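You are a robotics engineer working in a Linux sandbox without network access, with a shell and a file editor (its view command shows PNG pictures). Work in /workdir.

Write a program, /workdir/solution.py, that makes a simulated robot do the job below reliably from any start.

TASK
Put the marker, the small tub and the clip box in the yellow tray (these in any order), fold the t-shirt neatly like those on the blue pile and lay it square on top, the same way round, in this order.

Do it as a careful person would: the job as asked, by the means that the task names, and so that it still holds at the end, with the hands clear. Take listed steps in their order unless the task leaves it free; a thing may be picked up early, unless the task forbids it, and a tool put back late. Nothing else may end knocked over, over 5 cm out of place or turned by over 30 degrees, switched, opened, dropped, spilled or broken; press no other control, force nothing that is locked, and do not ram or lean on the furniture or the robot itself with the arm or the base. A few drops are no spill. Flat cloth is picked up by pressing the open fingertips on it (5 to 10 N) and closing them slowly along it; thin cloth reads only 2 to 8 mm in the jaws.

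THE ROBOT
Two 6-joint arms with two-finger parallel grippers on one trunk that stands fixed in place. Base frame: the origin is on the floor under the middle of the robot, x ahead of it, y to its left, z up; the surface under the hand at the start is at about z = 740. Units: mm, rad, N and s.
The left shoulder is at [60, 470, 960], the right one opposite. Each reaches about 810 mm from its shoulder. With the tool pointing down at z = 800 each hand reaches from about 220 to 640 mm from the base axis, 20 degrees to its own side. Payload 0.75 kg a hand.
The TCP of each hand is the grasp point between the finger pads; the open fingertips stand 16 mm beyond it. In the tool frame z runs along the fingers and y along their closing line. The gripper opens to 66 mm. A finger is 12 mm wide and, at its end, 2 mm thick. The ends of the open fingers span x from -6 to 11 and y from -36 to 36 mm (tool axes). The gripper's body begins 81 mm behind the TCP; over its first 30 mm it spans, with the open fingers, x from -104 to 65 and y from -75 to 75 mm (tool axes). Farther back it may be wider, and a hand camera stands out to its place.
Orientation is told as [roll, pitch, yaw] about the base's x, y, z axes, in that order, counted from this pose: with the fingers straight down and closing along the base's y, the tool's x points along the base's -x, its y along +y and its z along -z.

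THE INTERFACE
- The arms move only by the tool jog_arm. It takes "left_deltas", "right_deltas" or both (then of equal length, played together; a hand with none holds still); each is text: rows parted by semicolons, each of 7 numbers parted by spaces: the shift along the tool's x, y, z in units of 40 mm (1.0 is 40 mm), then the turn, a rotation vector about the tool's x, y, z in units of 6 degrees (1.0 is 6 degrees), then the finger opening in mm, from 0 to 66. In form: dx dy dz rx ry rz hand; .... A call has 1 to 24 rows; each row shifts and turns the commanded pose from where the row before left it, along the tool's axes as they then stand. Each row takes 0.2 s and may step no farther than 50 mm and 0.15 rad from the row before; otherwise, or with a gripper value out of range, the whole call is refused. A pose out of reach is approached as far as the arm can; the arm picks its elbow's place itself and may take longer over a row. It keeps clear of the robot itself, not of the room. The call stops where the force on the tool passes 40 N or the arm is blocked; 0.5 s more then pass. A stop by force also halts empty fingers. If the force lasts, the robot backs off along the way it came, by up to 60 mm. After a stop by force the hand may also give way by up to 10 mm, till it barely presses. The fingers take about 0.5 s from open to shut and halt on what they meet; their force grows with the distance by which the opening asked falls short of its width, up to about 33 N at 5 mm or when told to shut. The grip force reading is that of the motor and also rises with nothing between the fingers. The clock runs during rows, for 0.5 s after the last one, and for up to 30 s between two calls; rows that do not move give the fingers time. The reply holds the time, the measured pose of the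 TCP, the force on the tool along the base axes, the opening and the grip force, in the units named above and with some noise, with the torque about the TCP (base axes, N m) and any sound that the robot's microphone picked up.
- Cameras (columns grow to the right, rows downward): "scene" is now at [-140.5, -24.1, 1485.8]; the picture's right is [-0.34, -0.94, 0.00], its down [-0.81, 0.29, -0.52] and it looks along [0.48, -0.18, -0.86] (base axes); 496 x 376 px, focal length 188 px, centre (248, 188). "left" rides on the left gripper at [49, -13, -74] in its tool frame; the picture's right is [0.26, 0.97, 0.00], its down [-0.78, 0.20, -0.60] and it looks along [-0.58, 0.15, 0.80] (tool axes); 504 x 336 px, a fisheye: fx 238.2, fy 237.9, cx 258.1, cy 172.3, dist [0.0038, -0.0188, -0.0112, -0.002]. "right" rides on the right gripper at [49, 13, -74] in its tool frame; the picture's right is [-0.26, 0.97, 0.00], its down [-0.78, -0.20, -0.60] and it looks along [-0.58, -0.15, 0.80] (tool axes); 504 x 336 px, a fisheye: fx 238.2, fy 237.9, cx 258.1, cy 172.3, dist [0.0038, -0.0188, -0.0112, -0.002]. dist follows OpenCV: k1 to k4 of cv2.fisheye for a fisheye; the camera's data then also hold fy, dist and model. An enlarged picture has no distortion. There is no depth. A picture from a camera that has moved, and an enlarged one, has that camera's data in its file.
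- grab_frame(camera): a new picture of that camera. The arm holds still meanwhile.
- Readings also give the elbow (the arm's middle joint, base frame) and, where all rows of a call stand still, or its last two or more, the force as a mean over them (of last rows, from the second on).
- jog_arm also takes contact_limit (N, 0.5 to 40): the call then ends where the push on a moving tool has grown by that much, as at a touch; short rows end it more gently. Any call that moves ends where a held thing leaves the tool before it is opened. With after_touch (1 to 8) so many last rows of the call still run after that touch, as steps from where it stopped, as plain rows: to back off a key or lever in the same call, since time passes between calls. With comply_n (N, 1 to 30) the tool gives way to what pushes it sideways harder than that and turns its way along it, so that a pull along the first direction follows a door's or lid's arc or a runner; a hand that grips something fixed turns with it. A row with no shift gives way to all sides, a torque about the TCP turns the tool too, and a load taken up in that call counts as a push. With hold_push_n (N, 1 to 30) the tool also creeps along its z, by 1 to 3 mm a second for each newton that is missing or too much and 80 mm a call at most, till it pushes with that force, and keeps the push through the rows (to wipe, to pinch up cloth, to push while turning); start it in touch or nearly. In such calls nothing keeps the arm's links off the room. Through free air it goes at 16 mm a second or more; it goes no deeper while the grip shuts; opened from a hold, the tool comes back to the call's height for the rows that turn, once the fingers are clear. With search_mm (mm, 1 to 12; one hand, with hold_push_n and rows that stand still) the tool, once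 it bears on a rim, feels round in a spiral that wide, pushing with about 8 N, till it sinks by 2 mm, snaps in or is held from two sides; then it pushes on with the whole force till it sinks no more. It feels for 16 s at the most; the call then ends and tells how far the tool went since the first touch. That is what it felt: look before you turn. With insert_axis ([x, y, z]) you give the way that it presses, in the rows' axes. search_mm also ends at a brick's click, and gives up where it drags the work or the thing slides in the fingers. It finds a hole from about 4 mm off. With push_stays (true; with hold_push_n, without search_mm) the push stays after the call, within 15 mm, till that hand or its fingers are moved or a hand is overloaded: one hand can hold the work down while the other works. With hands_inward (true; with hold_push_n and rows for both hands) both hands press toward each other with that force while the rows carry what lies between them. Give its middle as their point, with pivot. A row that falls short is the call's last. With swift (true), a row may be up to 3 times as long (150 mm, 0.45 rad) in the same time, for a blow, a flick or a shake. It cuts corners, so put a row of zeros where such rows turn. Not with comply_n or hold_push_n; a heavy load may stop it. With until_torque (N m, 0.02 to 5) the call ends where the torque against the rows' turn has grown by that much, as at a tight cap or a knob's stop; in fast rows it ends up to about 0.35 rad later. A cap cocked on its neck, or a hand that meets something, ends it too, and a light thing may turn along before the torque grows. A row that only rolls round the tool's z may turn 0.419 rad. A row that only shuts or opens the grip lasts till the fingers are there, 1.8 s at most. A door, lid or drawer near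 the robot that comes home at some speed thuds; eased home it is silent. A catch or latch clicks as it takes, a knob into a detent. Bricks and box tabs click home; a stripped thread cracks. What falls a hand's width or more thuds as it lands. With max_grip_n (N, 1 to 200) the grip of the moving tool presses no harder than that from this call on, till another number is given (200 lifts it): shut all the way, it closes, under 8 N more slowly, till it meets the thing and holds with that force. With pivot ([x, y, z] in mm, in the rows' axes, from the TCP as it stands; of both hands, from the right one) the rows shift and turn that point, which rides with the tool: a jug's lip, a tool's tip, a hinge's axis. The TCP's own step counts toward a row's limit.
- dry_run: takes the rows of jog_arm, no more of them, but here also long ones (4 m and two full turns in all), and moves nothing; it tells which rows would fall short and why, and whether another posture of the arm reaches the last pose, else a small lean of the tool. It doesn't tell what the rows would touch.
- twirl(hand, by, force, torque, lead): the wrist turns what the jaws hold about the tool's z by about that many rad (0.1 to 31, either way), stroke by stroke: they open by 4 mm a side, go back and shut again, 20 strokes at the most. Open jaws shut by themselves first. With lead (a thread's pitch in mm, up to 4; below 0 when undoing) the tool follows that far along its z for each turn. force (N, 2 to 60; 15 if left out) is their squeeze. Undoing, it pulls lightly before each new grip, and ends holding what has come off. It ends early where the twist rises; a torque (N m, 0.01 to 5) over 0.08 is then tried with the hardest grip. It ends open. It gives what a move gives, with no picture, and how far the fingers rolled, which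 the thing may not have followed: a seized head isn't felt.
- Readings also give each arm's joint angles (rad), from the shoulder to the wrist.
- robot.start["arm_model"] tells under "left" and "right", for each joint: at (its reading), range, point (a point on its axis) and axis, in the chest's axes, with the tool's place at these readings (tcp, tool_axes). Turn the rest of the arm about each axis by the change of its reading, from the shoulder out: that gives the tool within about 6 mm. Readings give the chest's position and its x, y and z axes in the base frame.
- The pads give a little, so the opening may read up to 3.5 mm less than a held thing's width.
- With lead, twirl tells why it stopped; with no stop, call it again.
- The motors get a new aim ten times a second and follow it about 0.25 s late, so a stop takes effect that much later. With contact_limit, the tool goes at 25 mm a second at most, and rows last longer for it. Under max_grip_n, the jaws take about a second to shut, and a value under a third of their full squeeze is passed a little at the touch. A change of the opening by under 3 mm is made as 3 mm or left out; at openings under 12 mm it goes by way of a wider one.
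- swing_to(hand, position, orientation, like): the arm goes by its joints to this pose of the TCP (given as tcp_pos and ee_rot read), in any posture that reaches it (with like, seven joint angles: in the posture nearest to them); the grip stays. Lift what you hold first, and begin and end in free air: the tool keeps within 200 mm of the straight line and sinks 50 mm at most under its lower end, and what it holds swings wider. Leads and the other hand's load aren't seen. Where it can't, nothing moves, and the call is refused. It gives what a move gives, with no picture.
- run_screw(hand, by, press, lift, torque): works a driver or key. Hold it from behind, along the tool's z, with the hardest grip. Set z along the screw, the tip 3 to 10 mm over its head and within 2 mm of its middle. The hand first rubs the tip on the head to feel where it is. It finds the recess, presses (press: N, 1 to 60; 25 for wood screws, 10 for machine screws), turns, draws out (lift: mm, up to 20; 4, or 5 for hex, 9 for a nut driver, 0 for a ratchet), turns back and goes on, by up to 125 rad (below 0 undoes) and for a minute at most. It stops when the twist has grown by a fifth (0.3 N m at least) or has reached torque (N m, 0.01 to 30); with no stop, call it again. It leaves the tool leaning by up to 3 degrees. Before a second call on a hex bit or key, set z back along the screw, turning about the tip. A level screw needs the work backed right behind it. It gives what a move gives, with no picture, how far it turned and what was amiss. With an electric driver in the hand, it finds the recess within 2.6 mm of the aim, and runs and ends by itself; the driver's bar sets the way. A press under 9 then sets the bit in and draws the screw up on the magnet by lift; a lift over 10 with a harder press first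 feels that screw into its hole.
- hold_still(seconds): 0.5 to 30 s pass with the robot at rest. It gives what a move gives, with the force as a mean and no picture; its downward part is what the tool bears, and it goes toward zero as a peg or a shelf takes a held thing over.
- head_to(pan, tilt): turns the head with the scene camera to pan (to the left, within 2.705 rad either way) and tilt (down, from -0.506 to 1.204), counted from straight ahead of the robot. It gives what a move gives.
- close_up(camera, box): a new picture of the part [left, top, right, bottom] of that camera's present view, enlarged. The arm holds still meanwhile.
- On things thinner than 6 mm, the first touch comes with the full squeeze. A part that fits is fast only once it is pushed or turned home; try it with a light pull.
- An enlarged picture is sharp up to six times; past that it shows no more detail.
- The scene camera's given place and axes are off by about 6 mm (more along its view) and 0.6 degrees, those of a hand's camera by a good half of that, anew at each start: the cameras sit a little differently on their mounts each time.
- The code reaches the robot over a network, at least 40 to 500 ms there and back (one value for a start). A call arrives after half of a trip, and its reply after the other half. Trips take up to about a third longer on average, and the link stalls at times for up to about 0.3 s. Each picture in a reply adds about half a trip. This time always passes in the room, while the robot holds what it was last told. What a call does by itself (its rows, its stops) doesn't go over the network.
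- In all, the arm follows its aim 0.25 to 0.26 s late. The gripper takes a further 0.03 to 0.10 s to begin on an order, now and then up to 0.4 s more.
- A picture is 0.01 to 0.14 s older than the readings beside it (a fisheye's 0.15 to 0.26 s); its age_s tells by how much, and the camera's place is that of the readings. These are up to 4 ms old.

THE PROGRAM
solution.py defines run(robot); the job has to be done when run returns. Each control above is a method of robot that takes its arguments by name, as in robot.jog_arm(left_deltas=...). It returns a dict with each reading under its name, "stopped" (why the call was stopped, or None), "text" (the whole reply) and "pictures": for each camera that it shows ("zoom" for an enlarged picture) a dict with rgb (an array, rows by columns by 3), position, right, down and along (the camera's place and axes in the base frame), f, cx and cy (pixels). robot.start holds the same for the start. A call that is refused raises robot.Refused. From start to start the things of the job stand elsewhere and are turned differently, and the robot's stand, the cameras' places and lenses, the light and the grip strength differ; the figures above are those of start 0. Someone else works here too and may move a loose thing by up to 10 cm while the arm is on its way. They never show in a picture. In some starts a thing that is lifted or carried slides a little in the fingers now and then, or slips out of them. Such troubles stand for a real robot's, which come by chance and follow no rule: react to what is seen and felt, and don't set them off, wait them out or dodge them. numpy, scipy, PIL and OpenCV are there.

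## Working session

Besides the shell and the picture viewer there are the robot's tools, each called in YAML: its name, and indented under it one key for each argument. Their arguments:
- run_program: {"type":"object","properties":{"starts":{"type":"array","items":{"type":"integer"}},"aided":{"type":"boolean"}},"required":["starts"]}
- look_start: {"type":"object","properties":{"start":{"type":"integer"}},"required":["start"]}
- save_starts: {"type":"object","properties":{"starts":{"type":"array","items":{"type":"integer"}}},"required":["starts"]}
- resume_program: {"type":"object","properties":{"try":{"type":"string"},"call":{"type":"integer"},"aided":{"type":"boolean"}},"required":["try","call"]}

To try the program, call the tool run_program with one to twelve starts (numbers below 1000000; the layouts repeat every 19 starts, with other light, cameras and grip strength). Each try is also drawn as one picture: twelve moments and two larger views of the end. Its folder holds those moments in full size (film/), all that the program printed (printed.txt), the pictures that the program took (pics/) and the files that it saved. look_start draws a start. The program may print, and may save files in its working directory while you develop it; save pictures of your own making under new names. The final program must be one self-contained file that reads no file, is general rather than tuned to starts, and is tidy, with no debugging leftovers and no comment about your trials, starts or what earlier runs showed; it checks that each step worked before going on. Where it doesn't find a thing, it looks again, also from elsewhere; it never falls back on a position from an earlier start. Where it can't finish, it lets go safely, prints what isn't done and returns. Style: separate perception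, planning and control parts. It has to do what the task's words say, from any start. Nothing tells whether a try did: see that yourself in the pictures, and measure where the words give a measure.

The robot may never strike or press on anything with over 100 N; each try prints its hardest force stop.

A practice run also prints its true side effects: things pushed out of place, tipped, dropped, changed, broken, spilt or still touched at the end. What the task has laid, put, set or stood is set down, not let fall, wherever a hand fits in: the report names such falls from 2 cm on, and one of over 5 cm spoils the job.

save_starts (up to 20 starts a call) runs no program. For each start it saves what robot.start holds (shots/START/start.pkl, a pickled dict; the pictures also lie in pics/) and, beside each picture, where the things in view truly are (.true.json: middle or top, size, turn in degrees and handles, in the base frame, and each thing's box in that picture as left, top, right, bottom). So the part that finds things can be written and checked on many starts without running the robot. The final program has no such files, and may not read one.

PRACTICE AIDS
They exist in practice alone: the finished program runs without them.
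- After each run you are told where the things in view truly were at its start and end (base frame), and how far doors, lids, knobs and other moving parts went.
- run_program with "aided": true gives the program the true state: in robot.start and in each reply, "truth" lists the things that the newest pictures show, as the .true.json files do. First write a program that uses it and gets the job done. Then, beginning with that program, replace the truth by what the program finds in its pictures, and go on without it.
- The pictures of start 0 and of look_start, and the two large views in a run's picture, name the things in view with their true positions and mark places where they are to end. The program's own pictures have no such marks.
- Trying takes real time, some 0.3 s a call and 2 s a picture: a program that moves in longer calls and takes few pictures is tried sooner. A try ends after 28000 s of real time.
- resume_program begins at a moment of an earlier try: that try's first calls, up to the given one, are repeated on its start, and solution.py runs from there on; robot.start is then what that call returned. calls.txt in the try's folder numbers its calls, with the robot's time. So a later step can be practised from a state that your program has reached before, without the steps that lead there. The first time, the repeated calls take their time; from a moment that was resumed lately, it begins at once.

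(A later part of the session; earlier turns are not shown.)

View /workdir/tmp/c.png

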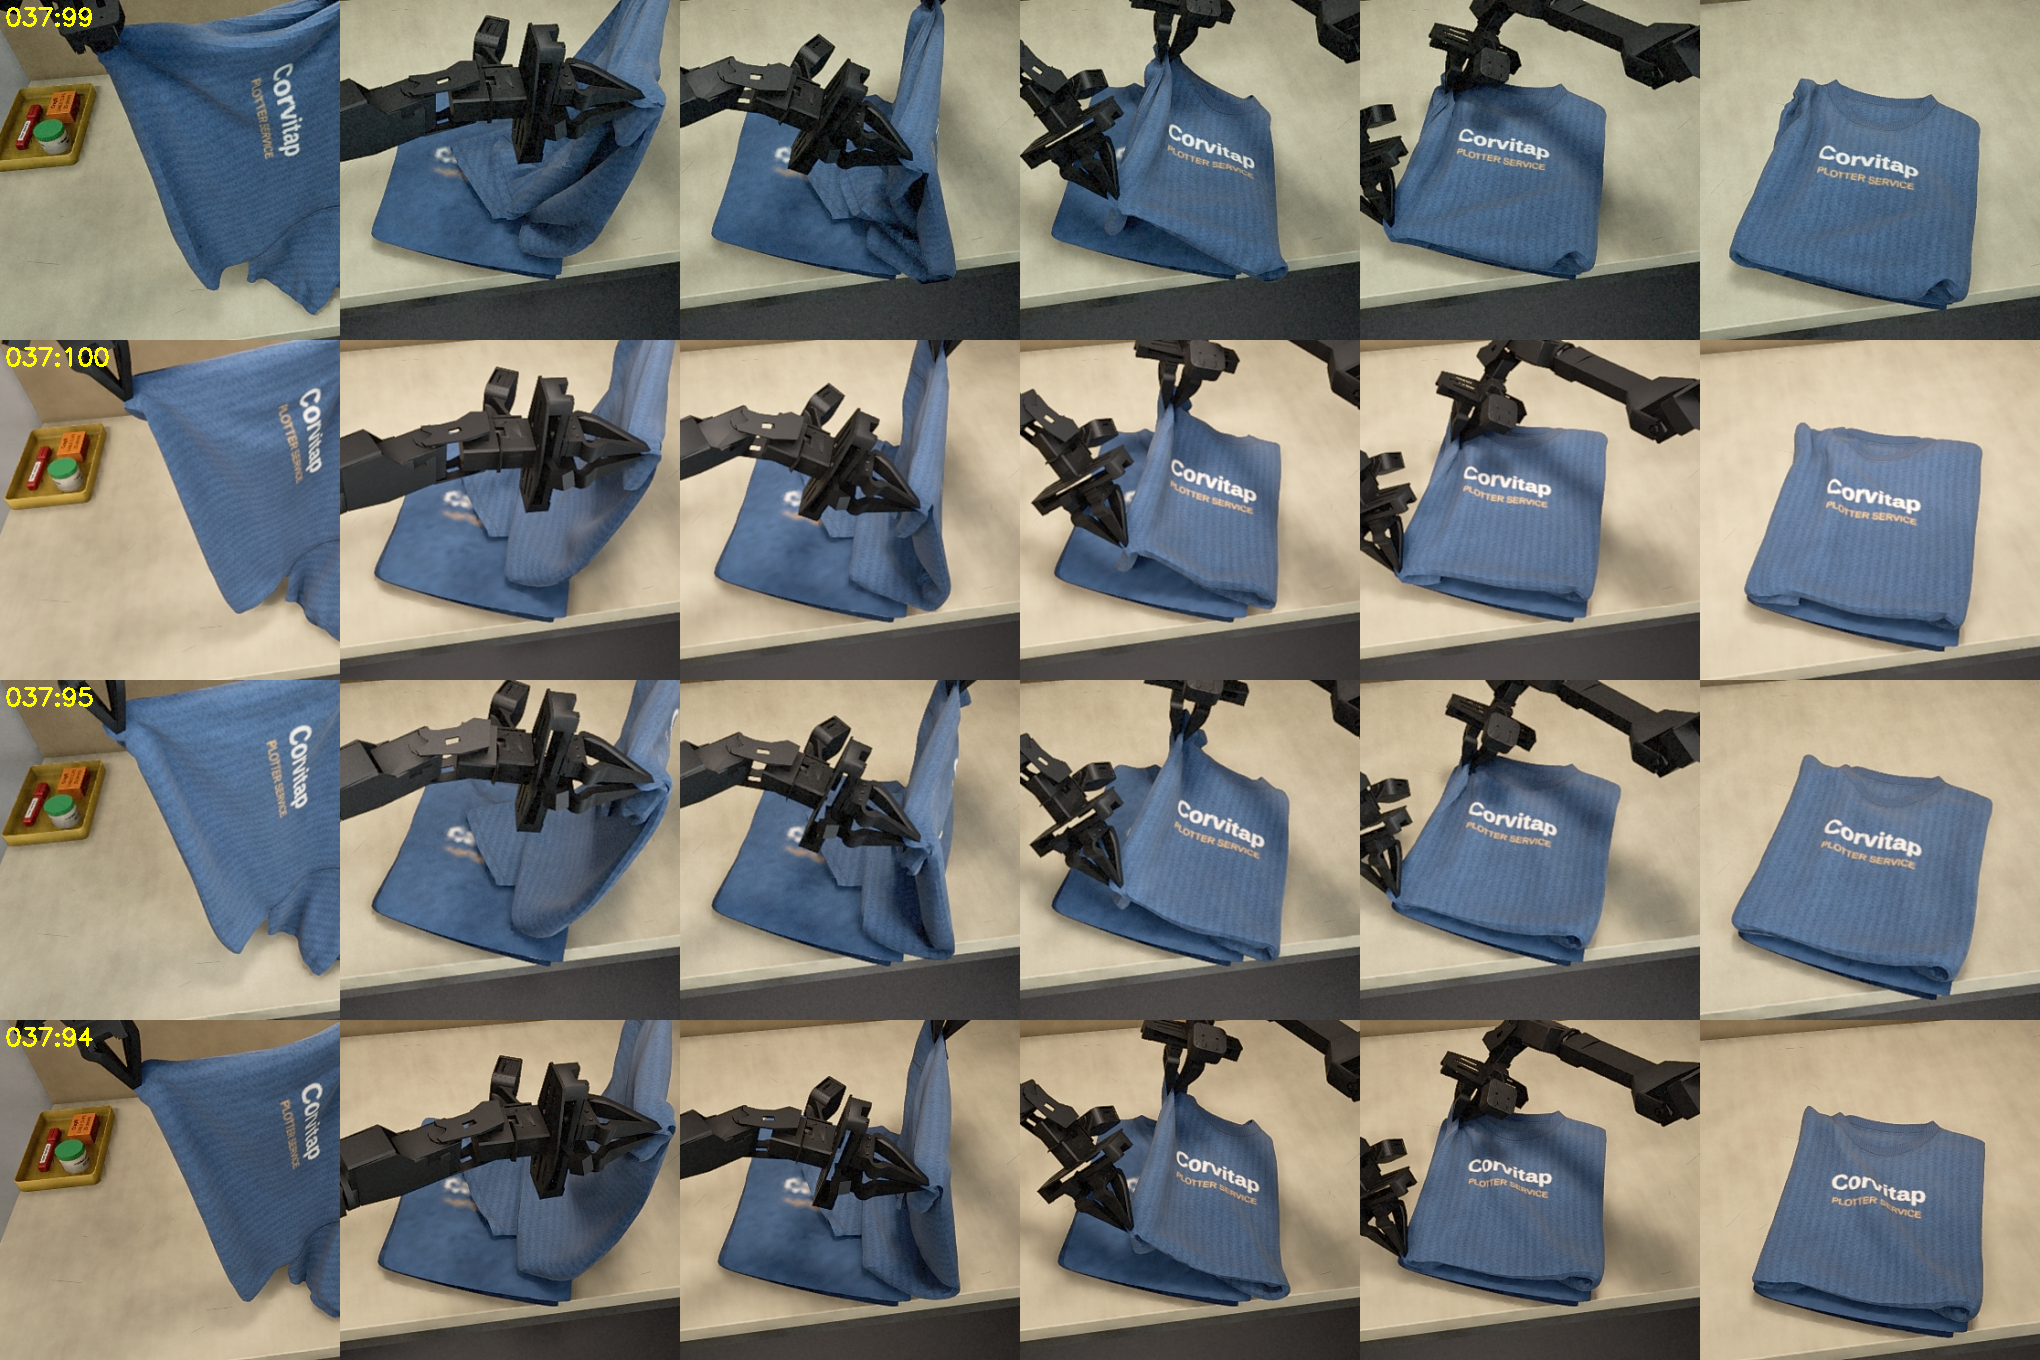

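View /workdir/tmp/a.png

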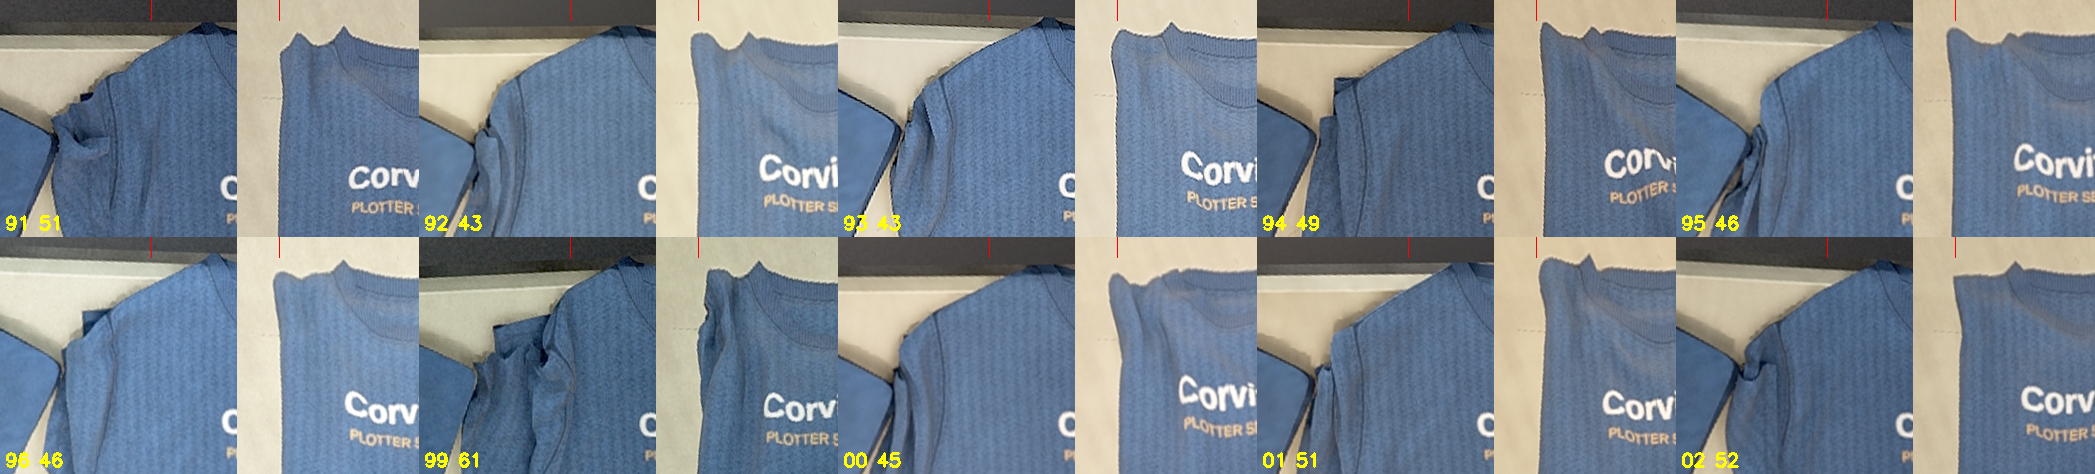

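```bash
cd /workdir; wc -l p/*; cat mk.sh; ls runs | tail -15
```

```text
  139 p/a_base.py
   67 p/b1_things.py
   93 p/b2_cloth.py
  216 p/b_see.py
   73 p/c1_things.py
  158 p/c2_shirt.py
  113 p/c_plan.py
  277 p/d_ctl.py
  415 p/e_steps.py
   94 p/x_dbg.py
   38 p/x_lay.py
   33 p/x_probe.py
    1 p/x_res.py
   28 p/x_try.py
   22 p/x_v.py
   16 p/x_var.py
 1783 total
#!/bin/bash
cd /workdir/p; cat "$@" > ../solution.py; python3 -c "import ast;ast.parse(open('../solution.py').read())"
034_start89
035_start89
036_start89
037_start100
037_start101
037_start102
037_start91
037_start92
037_start93
037_start94
037_start95
037_start96
037_start97
037_start98
037_start99
```

```bash
cd /workdir; cat p/a_base.py p/b_see.py p/b1_things.py
```

```text
"""Puts three small things in a tray, folds a t-shirt and lays it on the pile.

Units are mm and degrees, in the base frame.  A hand's place is that of its fingertips.
"""
from contextlib import suppress
from dataclasses import dataclass, replace

import cv2
import numpy as np
from scipy import ndimage
from scipy.optimize import least_squares
from scipy.spatial.transform import Rotation
from scipy.stats import theilslopes

LEFT, RIGHT = HANDS = ('left', 'right')
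SIDE = {LEFT: 1, RIGHT: -1}
TABLE = 740.0
TABLE_FRONT, TABLE_BACK, TABLE_LEFT, TABLE_RIGHT = 240.0, 930.0, 545.0, -1000.0

UPPER_ARM, FOREARM, WRIST_TO_TCP, TCP_TO_TIP = 305.9, 300.0, 200.0, 16.0
UPPER_ARM_BEND = 0.1974
SHOULDER = {hand: np.array([60.0, 470.0 * SIDE[hand], 960.0]) for hand in HANDS}
TOOL_DOWN = np.diag([-1.0, 1.0, -1.0])
OPEN = 66.0


class Failure(Exception):
    """A step did not work."""


class Mishap(Failure):
    """The shirt did not behave; beginning anew with it may help."""


# ---------------------------------------------------------------- geometry

def vec(*values):
    return np.array(values, float)


def at(xy, height=0.0):
    """The point that lies height above the table at xy."""
    return vec(xy[0], xy[1], TABLE + height)


def norm(v):
    return np.linalg.norm(v, axis=-1)


def unit(v):
    return v / (norm(v) + 1e-9)


def limited(v, most):
    return v * min(1.0, most / (norm(v) + 1e-9))


def heading(v):
    return np.degrees(np.arctan2(v[1], v[0]))


def toward(angle):
    return vec(np.cos(np.radians(angle)), np.sin(np.radians(angle)))


def wrap(angle, period=360.0):
    return (angle + period / 2) % period - period / 2


def spin(rotvec):
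    """The matrix of a rotation vector given in degrees."""
    return Rotation.from_rotvec(np.radians(rotvec)).as_matrix()


def spin_of(matrix):
    return np.degrees(Rotation.from_matrix(matrix).as_rotvec())


def main_axis(points):
    """The middle of the points, the heading along which they spread most, and their length that way."""
    middle = points.mean(0)
    way = np.linalg.eigh(np.cov(points.T))[1][:, 1]
    return middle, heading(way), np.ptp(points @ way)


class Frame:
    """Places on a flat thing: v runs against its heading (down a shirt, from the collar), u across it to the left."""

    def __init__(self, origin, angle):
        self.origin, self.angle = np.asarray(origin, float), angle
        self.axes = np.array([toward(angle + 90), -toward(angle)])

    def place(self, uv):
        return self.origin + np.asarray(uv, float) @ self.axes

    def local(self, xy):
        return (np.asarray(xy, float)[..., :2] - self.origin) @ self.axes.T

    def moved(self, uv, turn=0.0):
        return Frame(self.place(uv), self.angle + turn)

    def near(self, other, distance, turn, period=360.0):
        return norm(self.origin - other.origin) < distance and abs(wrap(self.angle - other.angle, period)) < turn


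def azimuth(hand, point):
    return heading(np.asarray(point)[:2] - SHOULDER[hand][:2])


def arm_angles(hand, wrist):
    """Distance of the wrist from the shoulder, the shoulder's angle and the forearm's direction."""
    offset = wrist - SHOULDER[hand]
    radius, distance = norm(offset[..., :2]), norm(offset)
    span = np.clip(distance, 20.0, UPPER_ARM + FOREARM - 0.1)
    slope = np.arctan2(radius, offset[..., 2])
    at_shoulder = np.arccos((UPPER_ARM ** 2 + span ** 2 - FOREARM ** 2) / (2 * UPPER_ARM * span))
    at_wrist = np.arccos((FOREARM ** 2 + span ** 2 - UPPER_ARM ** 2) / (2 * FOREARM * span))
    level = np.sin(slope + at_wrist) / np.maximum(radius, 1.0)
    forearm = np.stack([offset[..., 0] * level, offset[..., 1] * level, np.cos(slope + at_wrist)], -1)
    return distance, slope - at_shoulder - UPPER_ARM_BEND, forearm


def joint_axes(hand, tcp, axes):
    """Direction and a point of each of the six joint axes, from the shoulder out."""
    wrist = tcp - WRIST_TO_TCP * axes[:, 2]
    forearm = arm_angles(hand, wrist)[2]
    across = vec(*toward(azimuth(hand, wrist) + 90), 0)
    return [(vec(0, 0, 1), SHOULDER[hand]), (across, SHOULDER[hand]), (across, wrist - FOREARM * forearm),
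            (forearm, wrist), (unit(np.cross(forearm, axes[:, 2])), wrist), (axes[:, 2], wrist)]


def arm_error(joints, error):
    """The motion (matrix, shift) from the read to the true tool, for six joint offsets and a shift."""
    matrix, shift = np.eye(3), error[6:9].copy()
    for turn, (_, point) in zip(spin([axis * offset for (axis, _), offset in zip(joints, error)]), joints):
        shift += matrix @ (point - turn @ point)
        matrix = matrix @ turn
    return matrix, shift


# ---------------------------------------------------------------- perception: cameras

class Camera:
    """A picture with the place and lens of the camera that took it."""

    def __init__(self, picture):
        self.rgb = np.ascontiguousarray(picture['rgb'])
        self.position = np.array(picture['position'], float)
        self.axes = np.array([picture[key] for key in ('right', 'down', 'along')], float).T
        self.focal = vec(picture['f'], picture.get('fy', picture['f']))
        self.centre = vec(picture['cx'], picture['cy'])
        self.fisheye = picture['dist'] if picture.get('model') == 'fisheye' else None

    def placed(self, position, axes):
        other = object.__new__(Camera)
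        other.__dict__.update(self.__dict__, position=position, axes=axes)
        return other

    def remounted(self, error):
        """The camera turned and shifted along its own axes."""
        return self.placed(self.position + self.axes @ error[3:6], self.axes @ spin(error[:3]))

    def carried(self, matrix, shift):
        return self.placed(matrix @ self.position + shift, matrix @ self.axes)

    def local(self, points):
        return (points - self.position) @ self.axes

    def project(self, points):
        local = self.local(points)
        flat, depth = local[..., :2], local[..., 2]
        if self.fisheye is None:
            scale, seen = 1 / np.maximum(depth, 1.0), depth > 1
        else:
            radius = norm(flat) + 1e-9
            angle = np.arctan2(radius, depth)
            scale, seen = angle * np.polyval([*self.fisheye[::-1], 1], angle ** 2) / radius, angle < 1.0
        return np.where(seen[..., None], self.centre + self.focal * flat * scale[..., None], -99.0)

    def read(self, image, points):
        """What the image, which is of the picture's size, holds where the points are seen."""
        return ndimage.map_coordinates(image, np.moveaxis(self.project(points) - 0.5, -1, 0)[::-1], float, order=1)

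    def hit(self, rays, z=TABLE):
        """Where rays, given in the camera's axes, meet the level z."""
        rays = rays @ self.axes.T
        return (self.position + rays * ((z - self.position[2]) / rays[..., 2:]))[..., :2]


class Map:
    """A grid over a part of the table, for views from above: rows run along -x, columns along -y."""

    def __init__(self, x_range, y_range, step):
        self.corner, self.step = vec(x_range[1], y_range[1]), step
        self.xy = np.stack(np.meshgrid(np.arange(x_range[1], x_range[0], -step),
                                       np.arange(y_range[1], y_range[0], -step), indexing='ij'), -1)

    def sample(self, camera, image, z=TABLE):
        """The image laid onto the level z, and where it covers the grid."""
        pixel = camera.project(np.dstack([self.xy, np.full(self.xy.shape[:2], z)])).astype(np.float32) - 0.5
        covered = np.all((pixel > 1) & (pixel < vec(*image.shape[1::-1]) - 2), -1)
        return cv2.remap(image, pixel, None, cv2.INTER_LINEAR), covered

    def view(self, cameras, z=TABLE):
        out = np.zeros(self.xy.shape[:2] + (3,), np.uint8)
        for camera in cameras:
            image, covered = self.sample(camera, camera.rgb, z)
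            out[covered] = image[covered]
        return out

    def place(self, cells):
        """xy of cells given as OpenCV points (column, row)."""
        return self.corner - self.step * np.asarray(cells, float)[..., ::-1]

    def cell(self, xy):
        return ((self.corner - np.asarray(xy)[..., :2]) / self.step)[..., ::-1]

    def read(self, image, xy):
        return ndimage.map_coordinates(image, np.moveaxis(self.cell(xy), -1, 0)[::-1], float, order=1, mode='nearest')


def channels(rgb):
    return np.moveaxis(rgb.astype(np.float32), -1, 0)


def is_table(rgb):
    r, g, b = channels(cv2.GaussianBlur(rgb, (0, 0), 1))
    return (g > 70) & (b < 1.02 * g) & (b > 0.5 * g) & (r < 1.3 * g) & (r > 0.75 * g)


def is_blue(rgb):
    r, g, b = channels(rgb)
    return ((b - r) > 0.12 * (b + r + 20)) & (b > 1.08 * g)


def is_dark(rgb):
    return (rgb.max(-1) < 60) & (np.ptp(rgb, axis=-1) < 18)


def blobs(mask, least=1):
    """The connected parts of a mask that have at least so many cells, the largest first."""
    _, labels, stats, _ = cv2.connectedComponentsWithStats(mask.astype(np.uint8))
    areas = stats[1:, cv2.CC_STAT_AREA]
    return [labels == k + 1 for k in np.argsort(-areas) if areas[k] >= least]


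def outline(grid, blob):
    contours = cv2.findContours(blob.astype(np.uint8), cv2.RETR_EXTERNAL, cv2.CHAIN_APPROX_NONE)[0]
    return grid.place(max(contours, key=len)[:, 0])


# ---------------------------------------------------------------- perception: calibration

class Calibration:
    """Finds the offsets of the joints and the camera mounts from the grain of the table top,
    which the hands' cameras and the scene camera see alike."""

    PATCH = 22
    SCENE_SPREAD = [0.4] * 3 + [4.5] * 3
    ARM_SPREAD = [1, 1, 1, 3, 3, 3] + [10, 10, 3] + [0.25] * 3 + [2.5] * 3

    def __init__(self):
        self.scene = np.zeros(6)
        self.arm = {hand: np.zeros(9) for hand in HANDS}
        self.mount = {hand: np.zeros(6) for hand in HANDS}
        self.grid = Map((TABLE_FRONT + 10, 900), (-985, 510), 1.5)

    def tool_error(self, hand, tcp, axes):
        return arm_error(joint_axes(hand, tcp, axes), self.arm[hand])

    def grain(self, camera):
        brightness = np.log(camera.rgb[..., :2].mean(-1, dtype=np.float32) + 10)
        bare = cv2.erode(is_table(camera.rgb).astype(np.float32), np.ones((7, 7)))
        both, covered = self.grid.sample(camera, np.dstack([brightness, bare]))
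        weight = (covered & (both[..., 1] > 0.9)).astype(np.float32)
        if camera.fisheye is not None:
            weight *= norm(self.grid.xy - camera.position[:2]) < 2 * (camera.position[2] - TABLE)
        fine, coarse = (cv2.GaussianBlur(both[..., 0] * weight, (0, 0), sigma)
                        / (cv2.GaussianBlur(weight, (0, 0), sigma) + 1e-4) for sigma in (1.3, 6))
        return np.clip(fine - coarse, -0.03, 0.03) * weight, weight

    def match(self, camera, reference, search):
        """Rays of the camera to patches of the table, and the patches' places in the reference."""
        grain, weight = self.grain(camera)
        half, margin = self.PATCH, self.PATCH + search
        usable = cv2.blur(weight * reference[1], (2 * half, 2 * half)) > 0.8
        rays, places = [], []
        for row in range(margin, grain.shape[0] - margin, half):
            for col in range(margin, grain.shape[1] - margin, half):
                if not usable[row, col]:
                    continue
                score = cv2.matchTemplate(reference[0][row - margin:row + margin, col - margin:col + margin],
                                          grain[row - half:row + half, col - half:col + half], cv2.TM_CCOEFF_NORMED)
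                _, best, _, (u, v) = cv2.minMaxLoc(score)
                if best > 0.35 and 0 < u < 2 * search and 0 < v < 2 * search:
                    fine = [(a - c) / (2 * (a - 2 * b + c) - 1e-9) for a, b, c in (score[v, u - 1:u + 2], score[v - 1:v + 2, u])]
                    rays.append(camera.local(at(self.grid.xy[row, col])))
                    places.append(self.grid.place(vec(col + u, row + v) - search + fine))
        return np.array(rays), np.array(places)

    def refine(self, camera, reference, error):
        """Matches from coarse to fine; gives the camera's error and the rays and places that agree with it."""
        for search, tolerances in ((24, (10, 3, 1.5)), (8, (1.5,)), (4, (1.5,))):
            rays, places = self.match(camera.remounted(error), reference, search)
            if len(rays) < 10:
                return error, [], []
            for tolerance in tolerances:
                error = least_squares(lambda e: np.r_[(camera.remounted(e).hit(rays) - places).ravel(), e[:3] / 5, e[3:] / 15],
                                      error, loss='cauchy', f_scale=tolerance).x
        agree = norm(camera.remounted(error).hit(rays) - places) < 2.5
        agree &= agree.mean() >= 0.7
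        return error, rays[agree], places[agree]

    def register(self, camera, reference, likely):
        """The best match from the likely error of the camera or, if that is poor, from others round it."""
        best = likely, [], []
        for guess in [likely] + [vec(*(6 * toward(angle)), 0, 0, 0, 0) for angle in range(0, 360, 60)]:
            best = max(best, self.refine(camera, reference, guess), key=lambda found: len(found[1]))
            if len(best[1]) >= 45:
                break
        return best

    def solve(self, scene_views, shots):
        """shots: (hand, read TCP, read tool axes, camera).  Tells whether there was enough to go by."""
        reference = np.zeros((2,) + self.grid.xy.shape[:2], np.float32)
        for view in scene_views:
            seen = np.array(self.grain(view))
            reference = np.where(seen[1] > 0, seen, reference)
        scene, pairs, likely = scene_views[0], [], {hand: np.zeros(6) for hand in HANDS}
        for hand, tcp, axes, camera in shots:
            error, rays, places = self.register(camera, reference, likely[hand])
            if len(rays) >= 30:
                likely[hand] = error
                pairs.append((hand, joint_axes(hand, tcp, axes), camera, rays, scene.local(np.c_[places, np.full(len(places), TABLE)])))
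        if any(sum(pair[0] == hand for pair in pairs) < 3 for hand in HANDS):
            return False
        spread = vec(*self.SCENE_SPREAD, *self.ARM_SPREAD, *self.ARM_SPREAD)
        usual = {hand: vec(450, 300 * SIDE[hand], 800) for hand in HANDS}

        def misfit(values):
            self.scene = values[:6]
            self.arm = {LEFT: values[6:15], RIGHT: values[21:30]}
            self.mount = {LEFT: values[15:21], RIGHT: values[30:36]}
            true_scene, out = scene.remounted(self.scene), [values / spread]
            for hand, joints, camera, rays, scene_rays in pairs:
                true = camera.remounted(self.mount[hand]).carried(*arm_error(joints, self.arm[hand]))
                out.append((true.hit(rays) - true_scene.hit(scene_rays)).ravel() / 2.5)
            for hand, tcp in usual.items():
                matrix, shift = self.tool_error(hand, tcp, TOOL_DOWN)
                out.append((matrix @ tcp + shift - tcp) * vec(0.3, 0.3, 1.5))
            return np.concatenate(out)

        misfit(least_squares(misfit, np.zeros(len(spread)), loss='soft_l1', x_scale=spread, ftol=1e-4).x)
        return True



# ---------------------------------------------------------------- perception: the tray and the small things

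@dataclass(frozen=True)
class Kind:
    """A thing known by the hue of its coloured part: a block with round corners, longest along u."""
    name: str
    hues: tuple
    size: tuple
    corner: float
    heights: tuple

    def coloured(self, rgb):
        hue, saturation, value = channels(cv2.cvtColor(rgb.astype(np.float32), cv2.COLOR_RGB2HSV))
        return ((hue - self.hues[0]) % 360 < self.hues[1] - self.hues[0]) & (saturation > 0.62) & (value > 30)

    def distance(self, frame, xy):
        """How far the points lie outside the thing."""
        beyond = abs(frame.local(xy)) - vec(*self.size) / 2 + self.corner
        return norm(np.maximum(beyond, 0)) + np.minimum(beyond.max(-1), 0) - self.corner

    def extent(self, frame, eye, level):
        """How far the thing, seen from eye against the level, extends in each of the compass directions."""
        own = abs(COMPASS @ frame.axes.T) @ (vec(*self.size) / 2 - self.corner) + self.corner
        scales = (eye[2] - level) / (eye[2] - TABLE - vec(*self.heights))
        return COMPASS @ eye[:2] + np.outer(scales, COMPASS @ (frame.origin - eye[:2]) + own).max(0)


COMPASS = toward(np.arange(0.0, 360.0, 10.0)).T
TRAY = Kind('tray', (33, 58), (220, 150), 10, (2, 30))
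TUB = Kind('small tub', (100, 165), (50, 50), 25, (36, 47))
BOX = Kind('clip box', (9, 31), (70, 45), 1, (1, 28))
MARKER = Kind('marker', (-15, 8), (118, 14), 3, (3, 16))


def locate(kind, camera):
    """The frame of the thing in this picture, or None."""
    grid, level = Map((TABLE_FRONT - 30, TABLE_BACK), (-350, TABLE_LEFT + 50), 1.0), TABLE + np.mean(kind.heights)
    layers, covered = grid.sample(camera, np.dstack([kind.coloured(camera.rgb), is_dark(camera.rgb)]).astype(np.float32), level)
    hidden = cv2.dilate((~covered | (layers[..., 1] > 0.5)).astype(np.uint8), np.ones((7, 7)))
    mask = cv2.morphologyEx((covered & (layers[..., 0] > 0.5)).astype(np.uint8), cv2.MORPH_OPEN, np.ones((3, 3)))
    best, least = None, 5.0
    for blob in blobs(cv2.morphologyEx(mask, cv2.MORPH_CLOSE, np.ones((9, 9))), 0.25 * np.prod(kind.size))[:3]:
        points = outline(grid, blob)
        outermost = points[np.argmax(points @ COMPASS.T, 0)]
        extent, cut_off = np.sum(outermost * COMPASS, 1) + 0.5, grid.read(hidden, outermost) > 0.5

        def misfit(values):
            x, y, angle, swell = values
            excess = kind.extent(Frame((x, y), angle), camera.position, level) + swell - extent
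            return np.r_[np.where(cut_off & (excess > 0), 0.03 * excess, excess), swell, swell]

        middle, long_way, _ = main_axis(grid.xy[blob])
        fit = least_squares(misfit, vec(*middle, long_way + 90, 0), loss='cauchy', f_scale=2.5)
        error = np.percentile(abs(fit.fun), 70) + 0.5 * abs(fit.x[3])
        if error < least and cut_off.mean() < 0.6:
            best, least = Frame(fit.x[:2], wrap(fit.x[2], 180)), error
    return best


def wall_offset(camera, wall):
    """How far beyond the frame's origin, along u, the camera above it sees the outside of the tray's rim."""
    steps = np.arange(30.0, -30.0, -1.0)
    places = wall.place(np.stack(np.meshgrid(steps, (16, 24, 32)), -1))
    yellow = camera.read(TRAY.coloured(camera.rgb), np.insert(places, 2, TABLE + TRAY.heights[1], -1)).mean(0) > 0.5
    return steps[np.argmax(yellow)] if yellow.any() and not yellow[0] else 0.0
```

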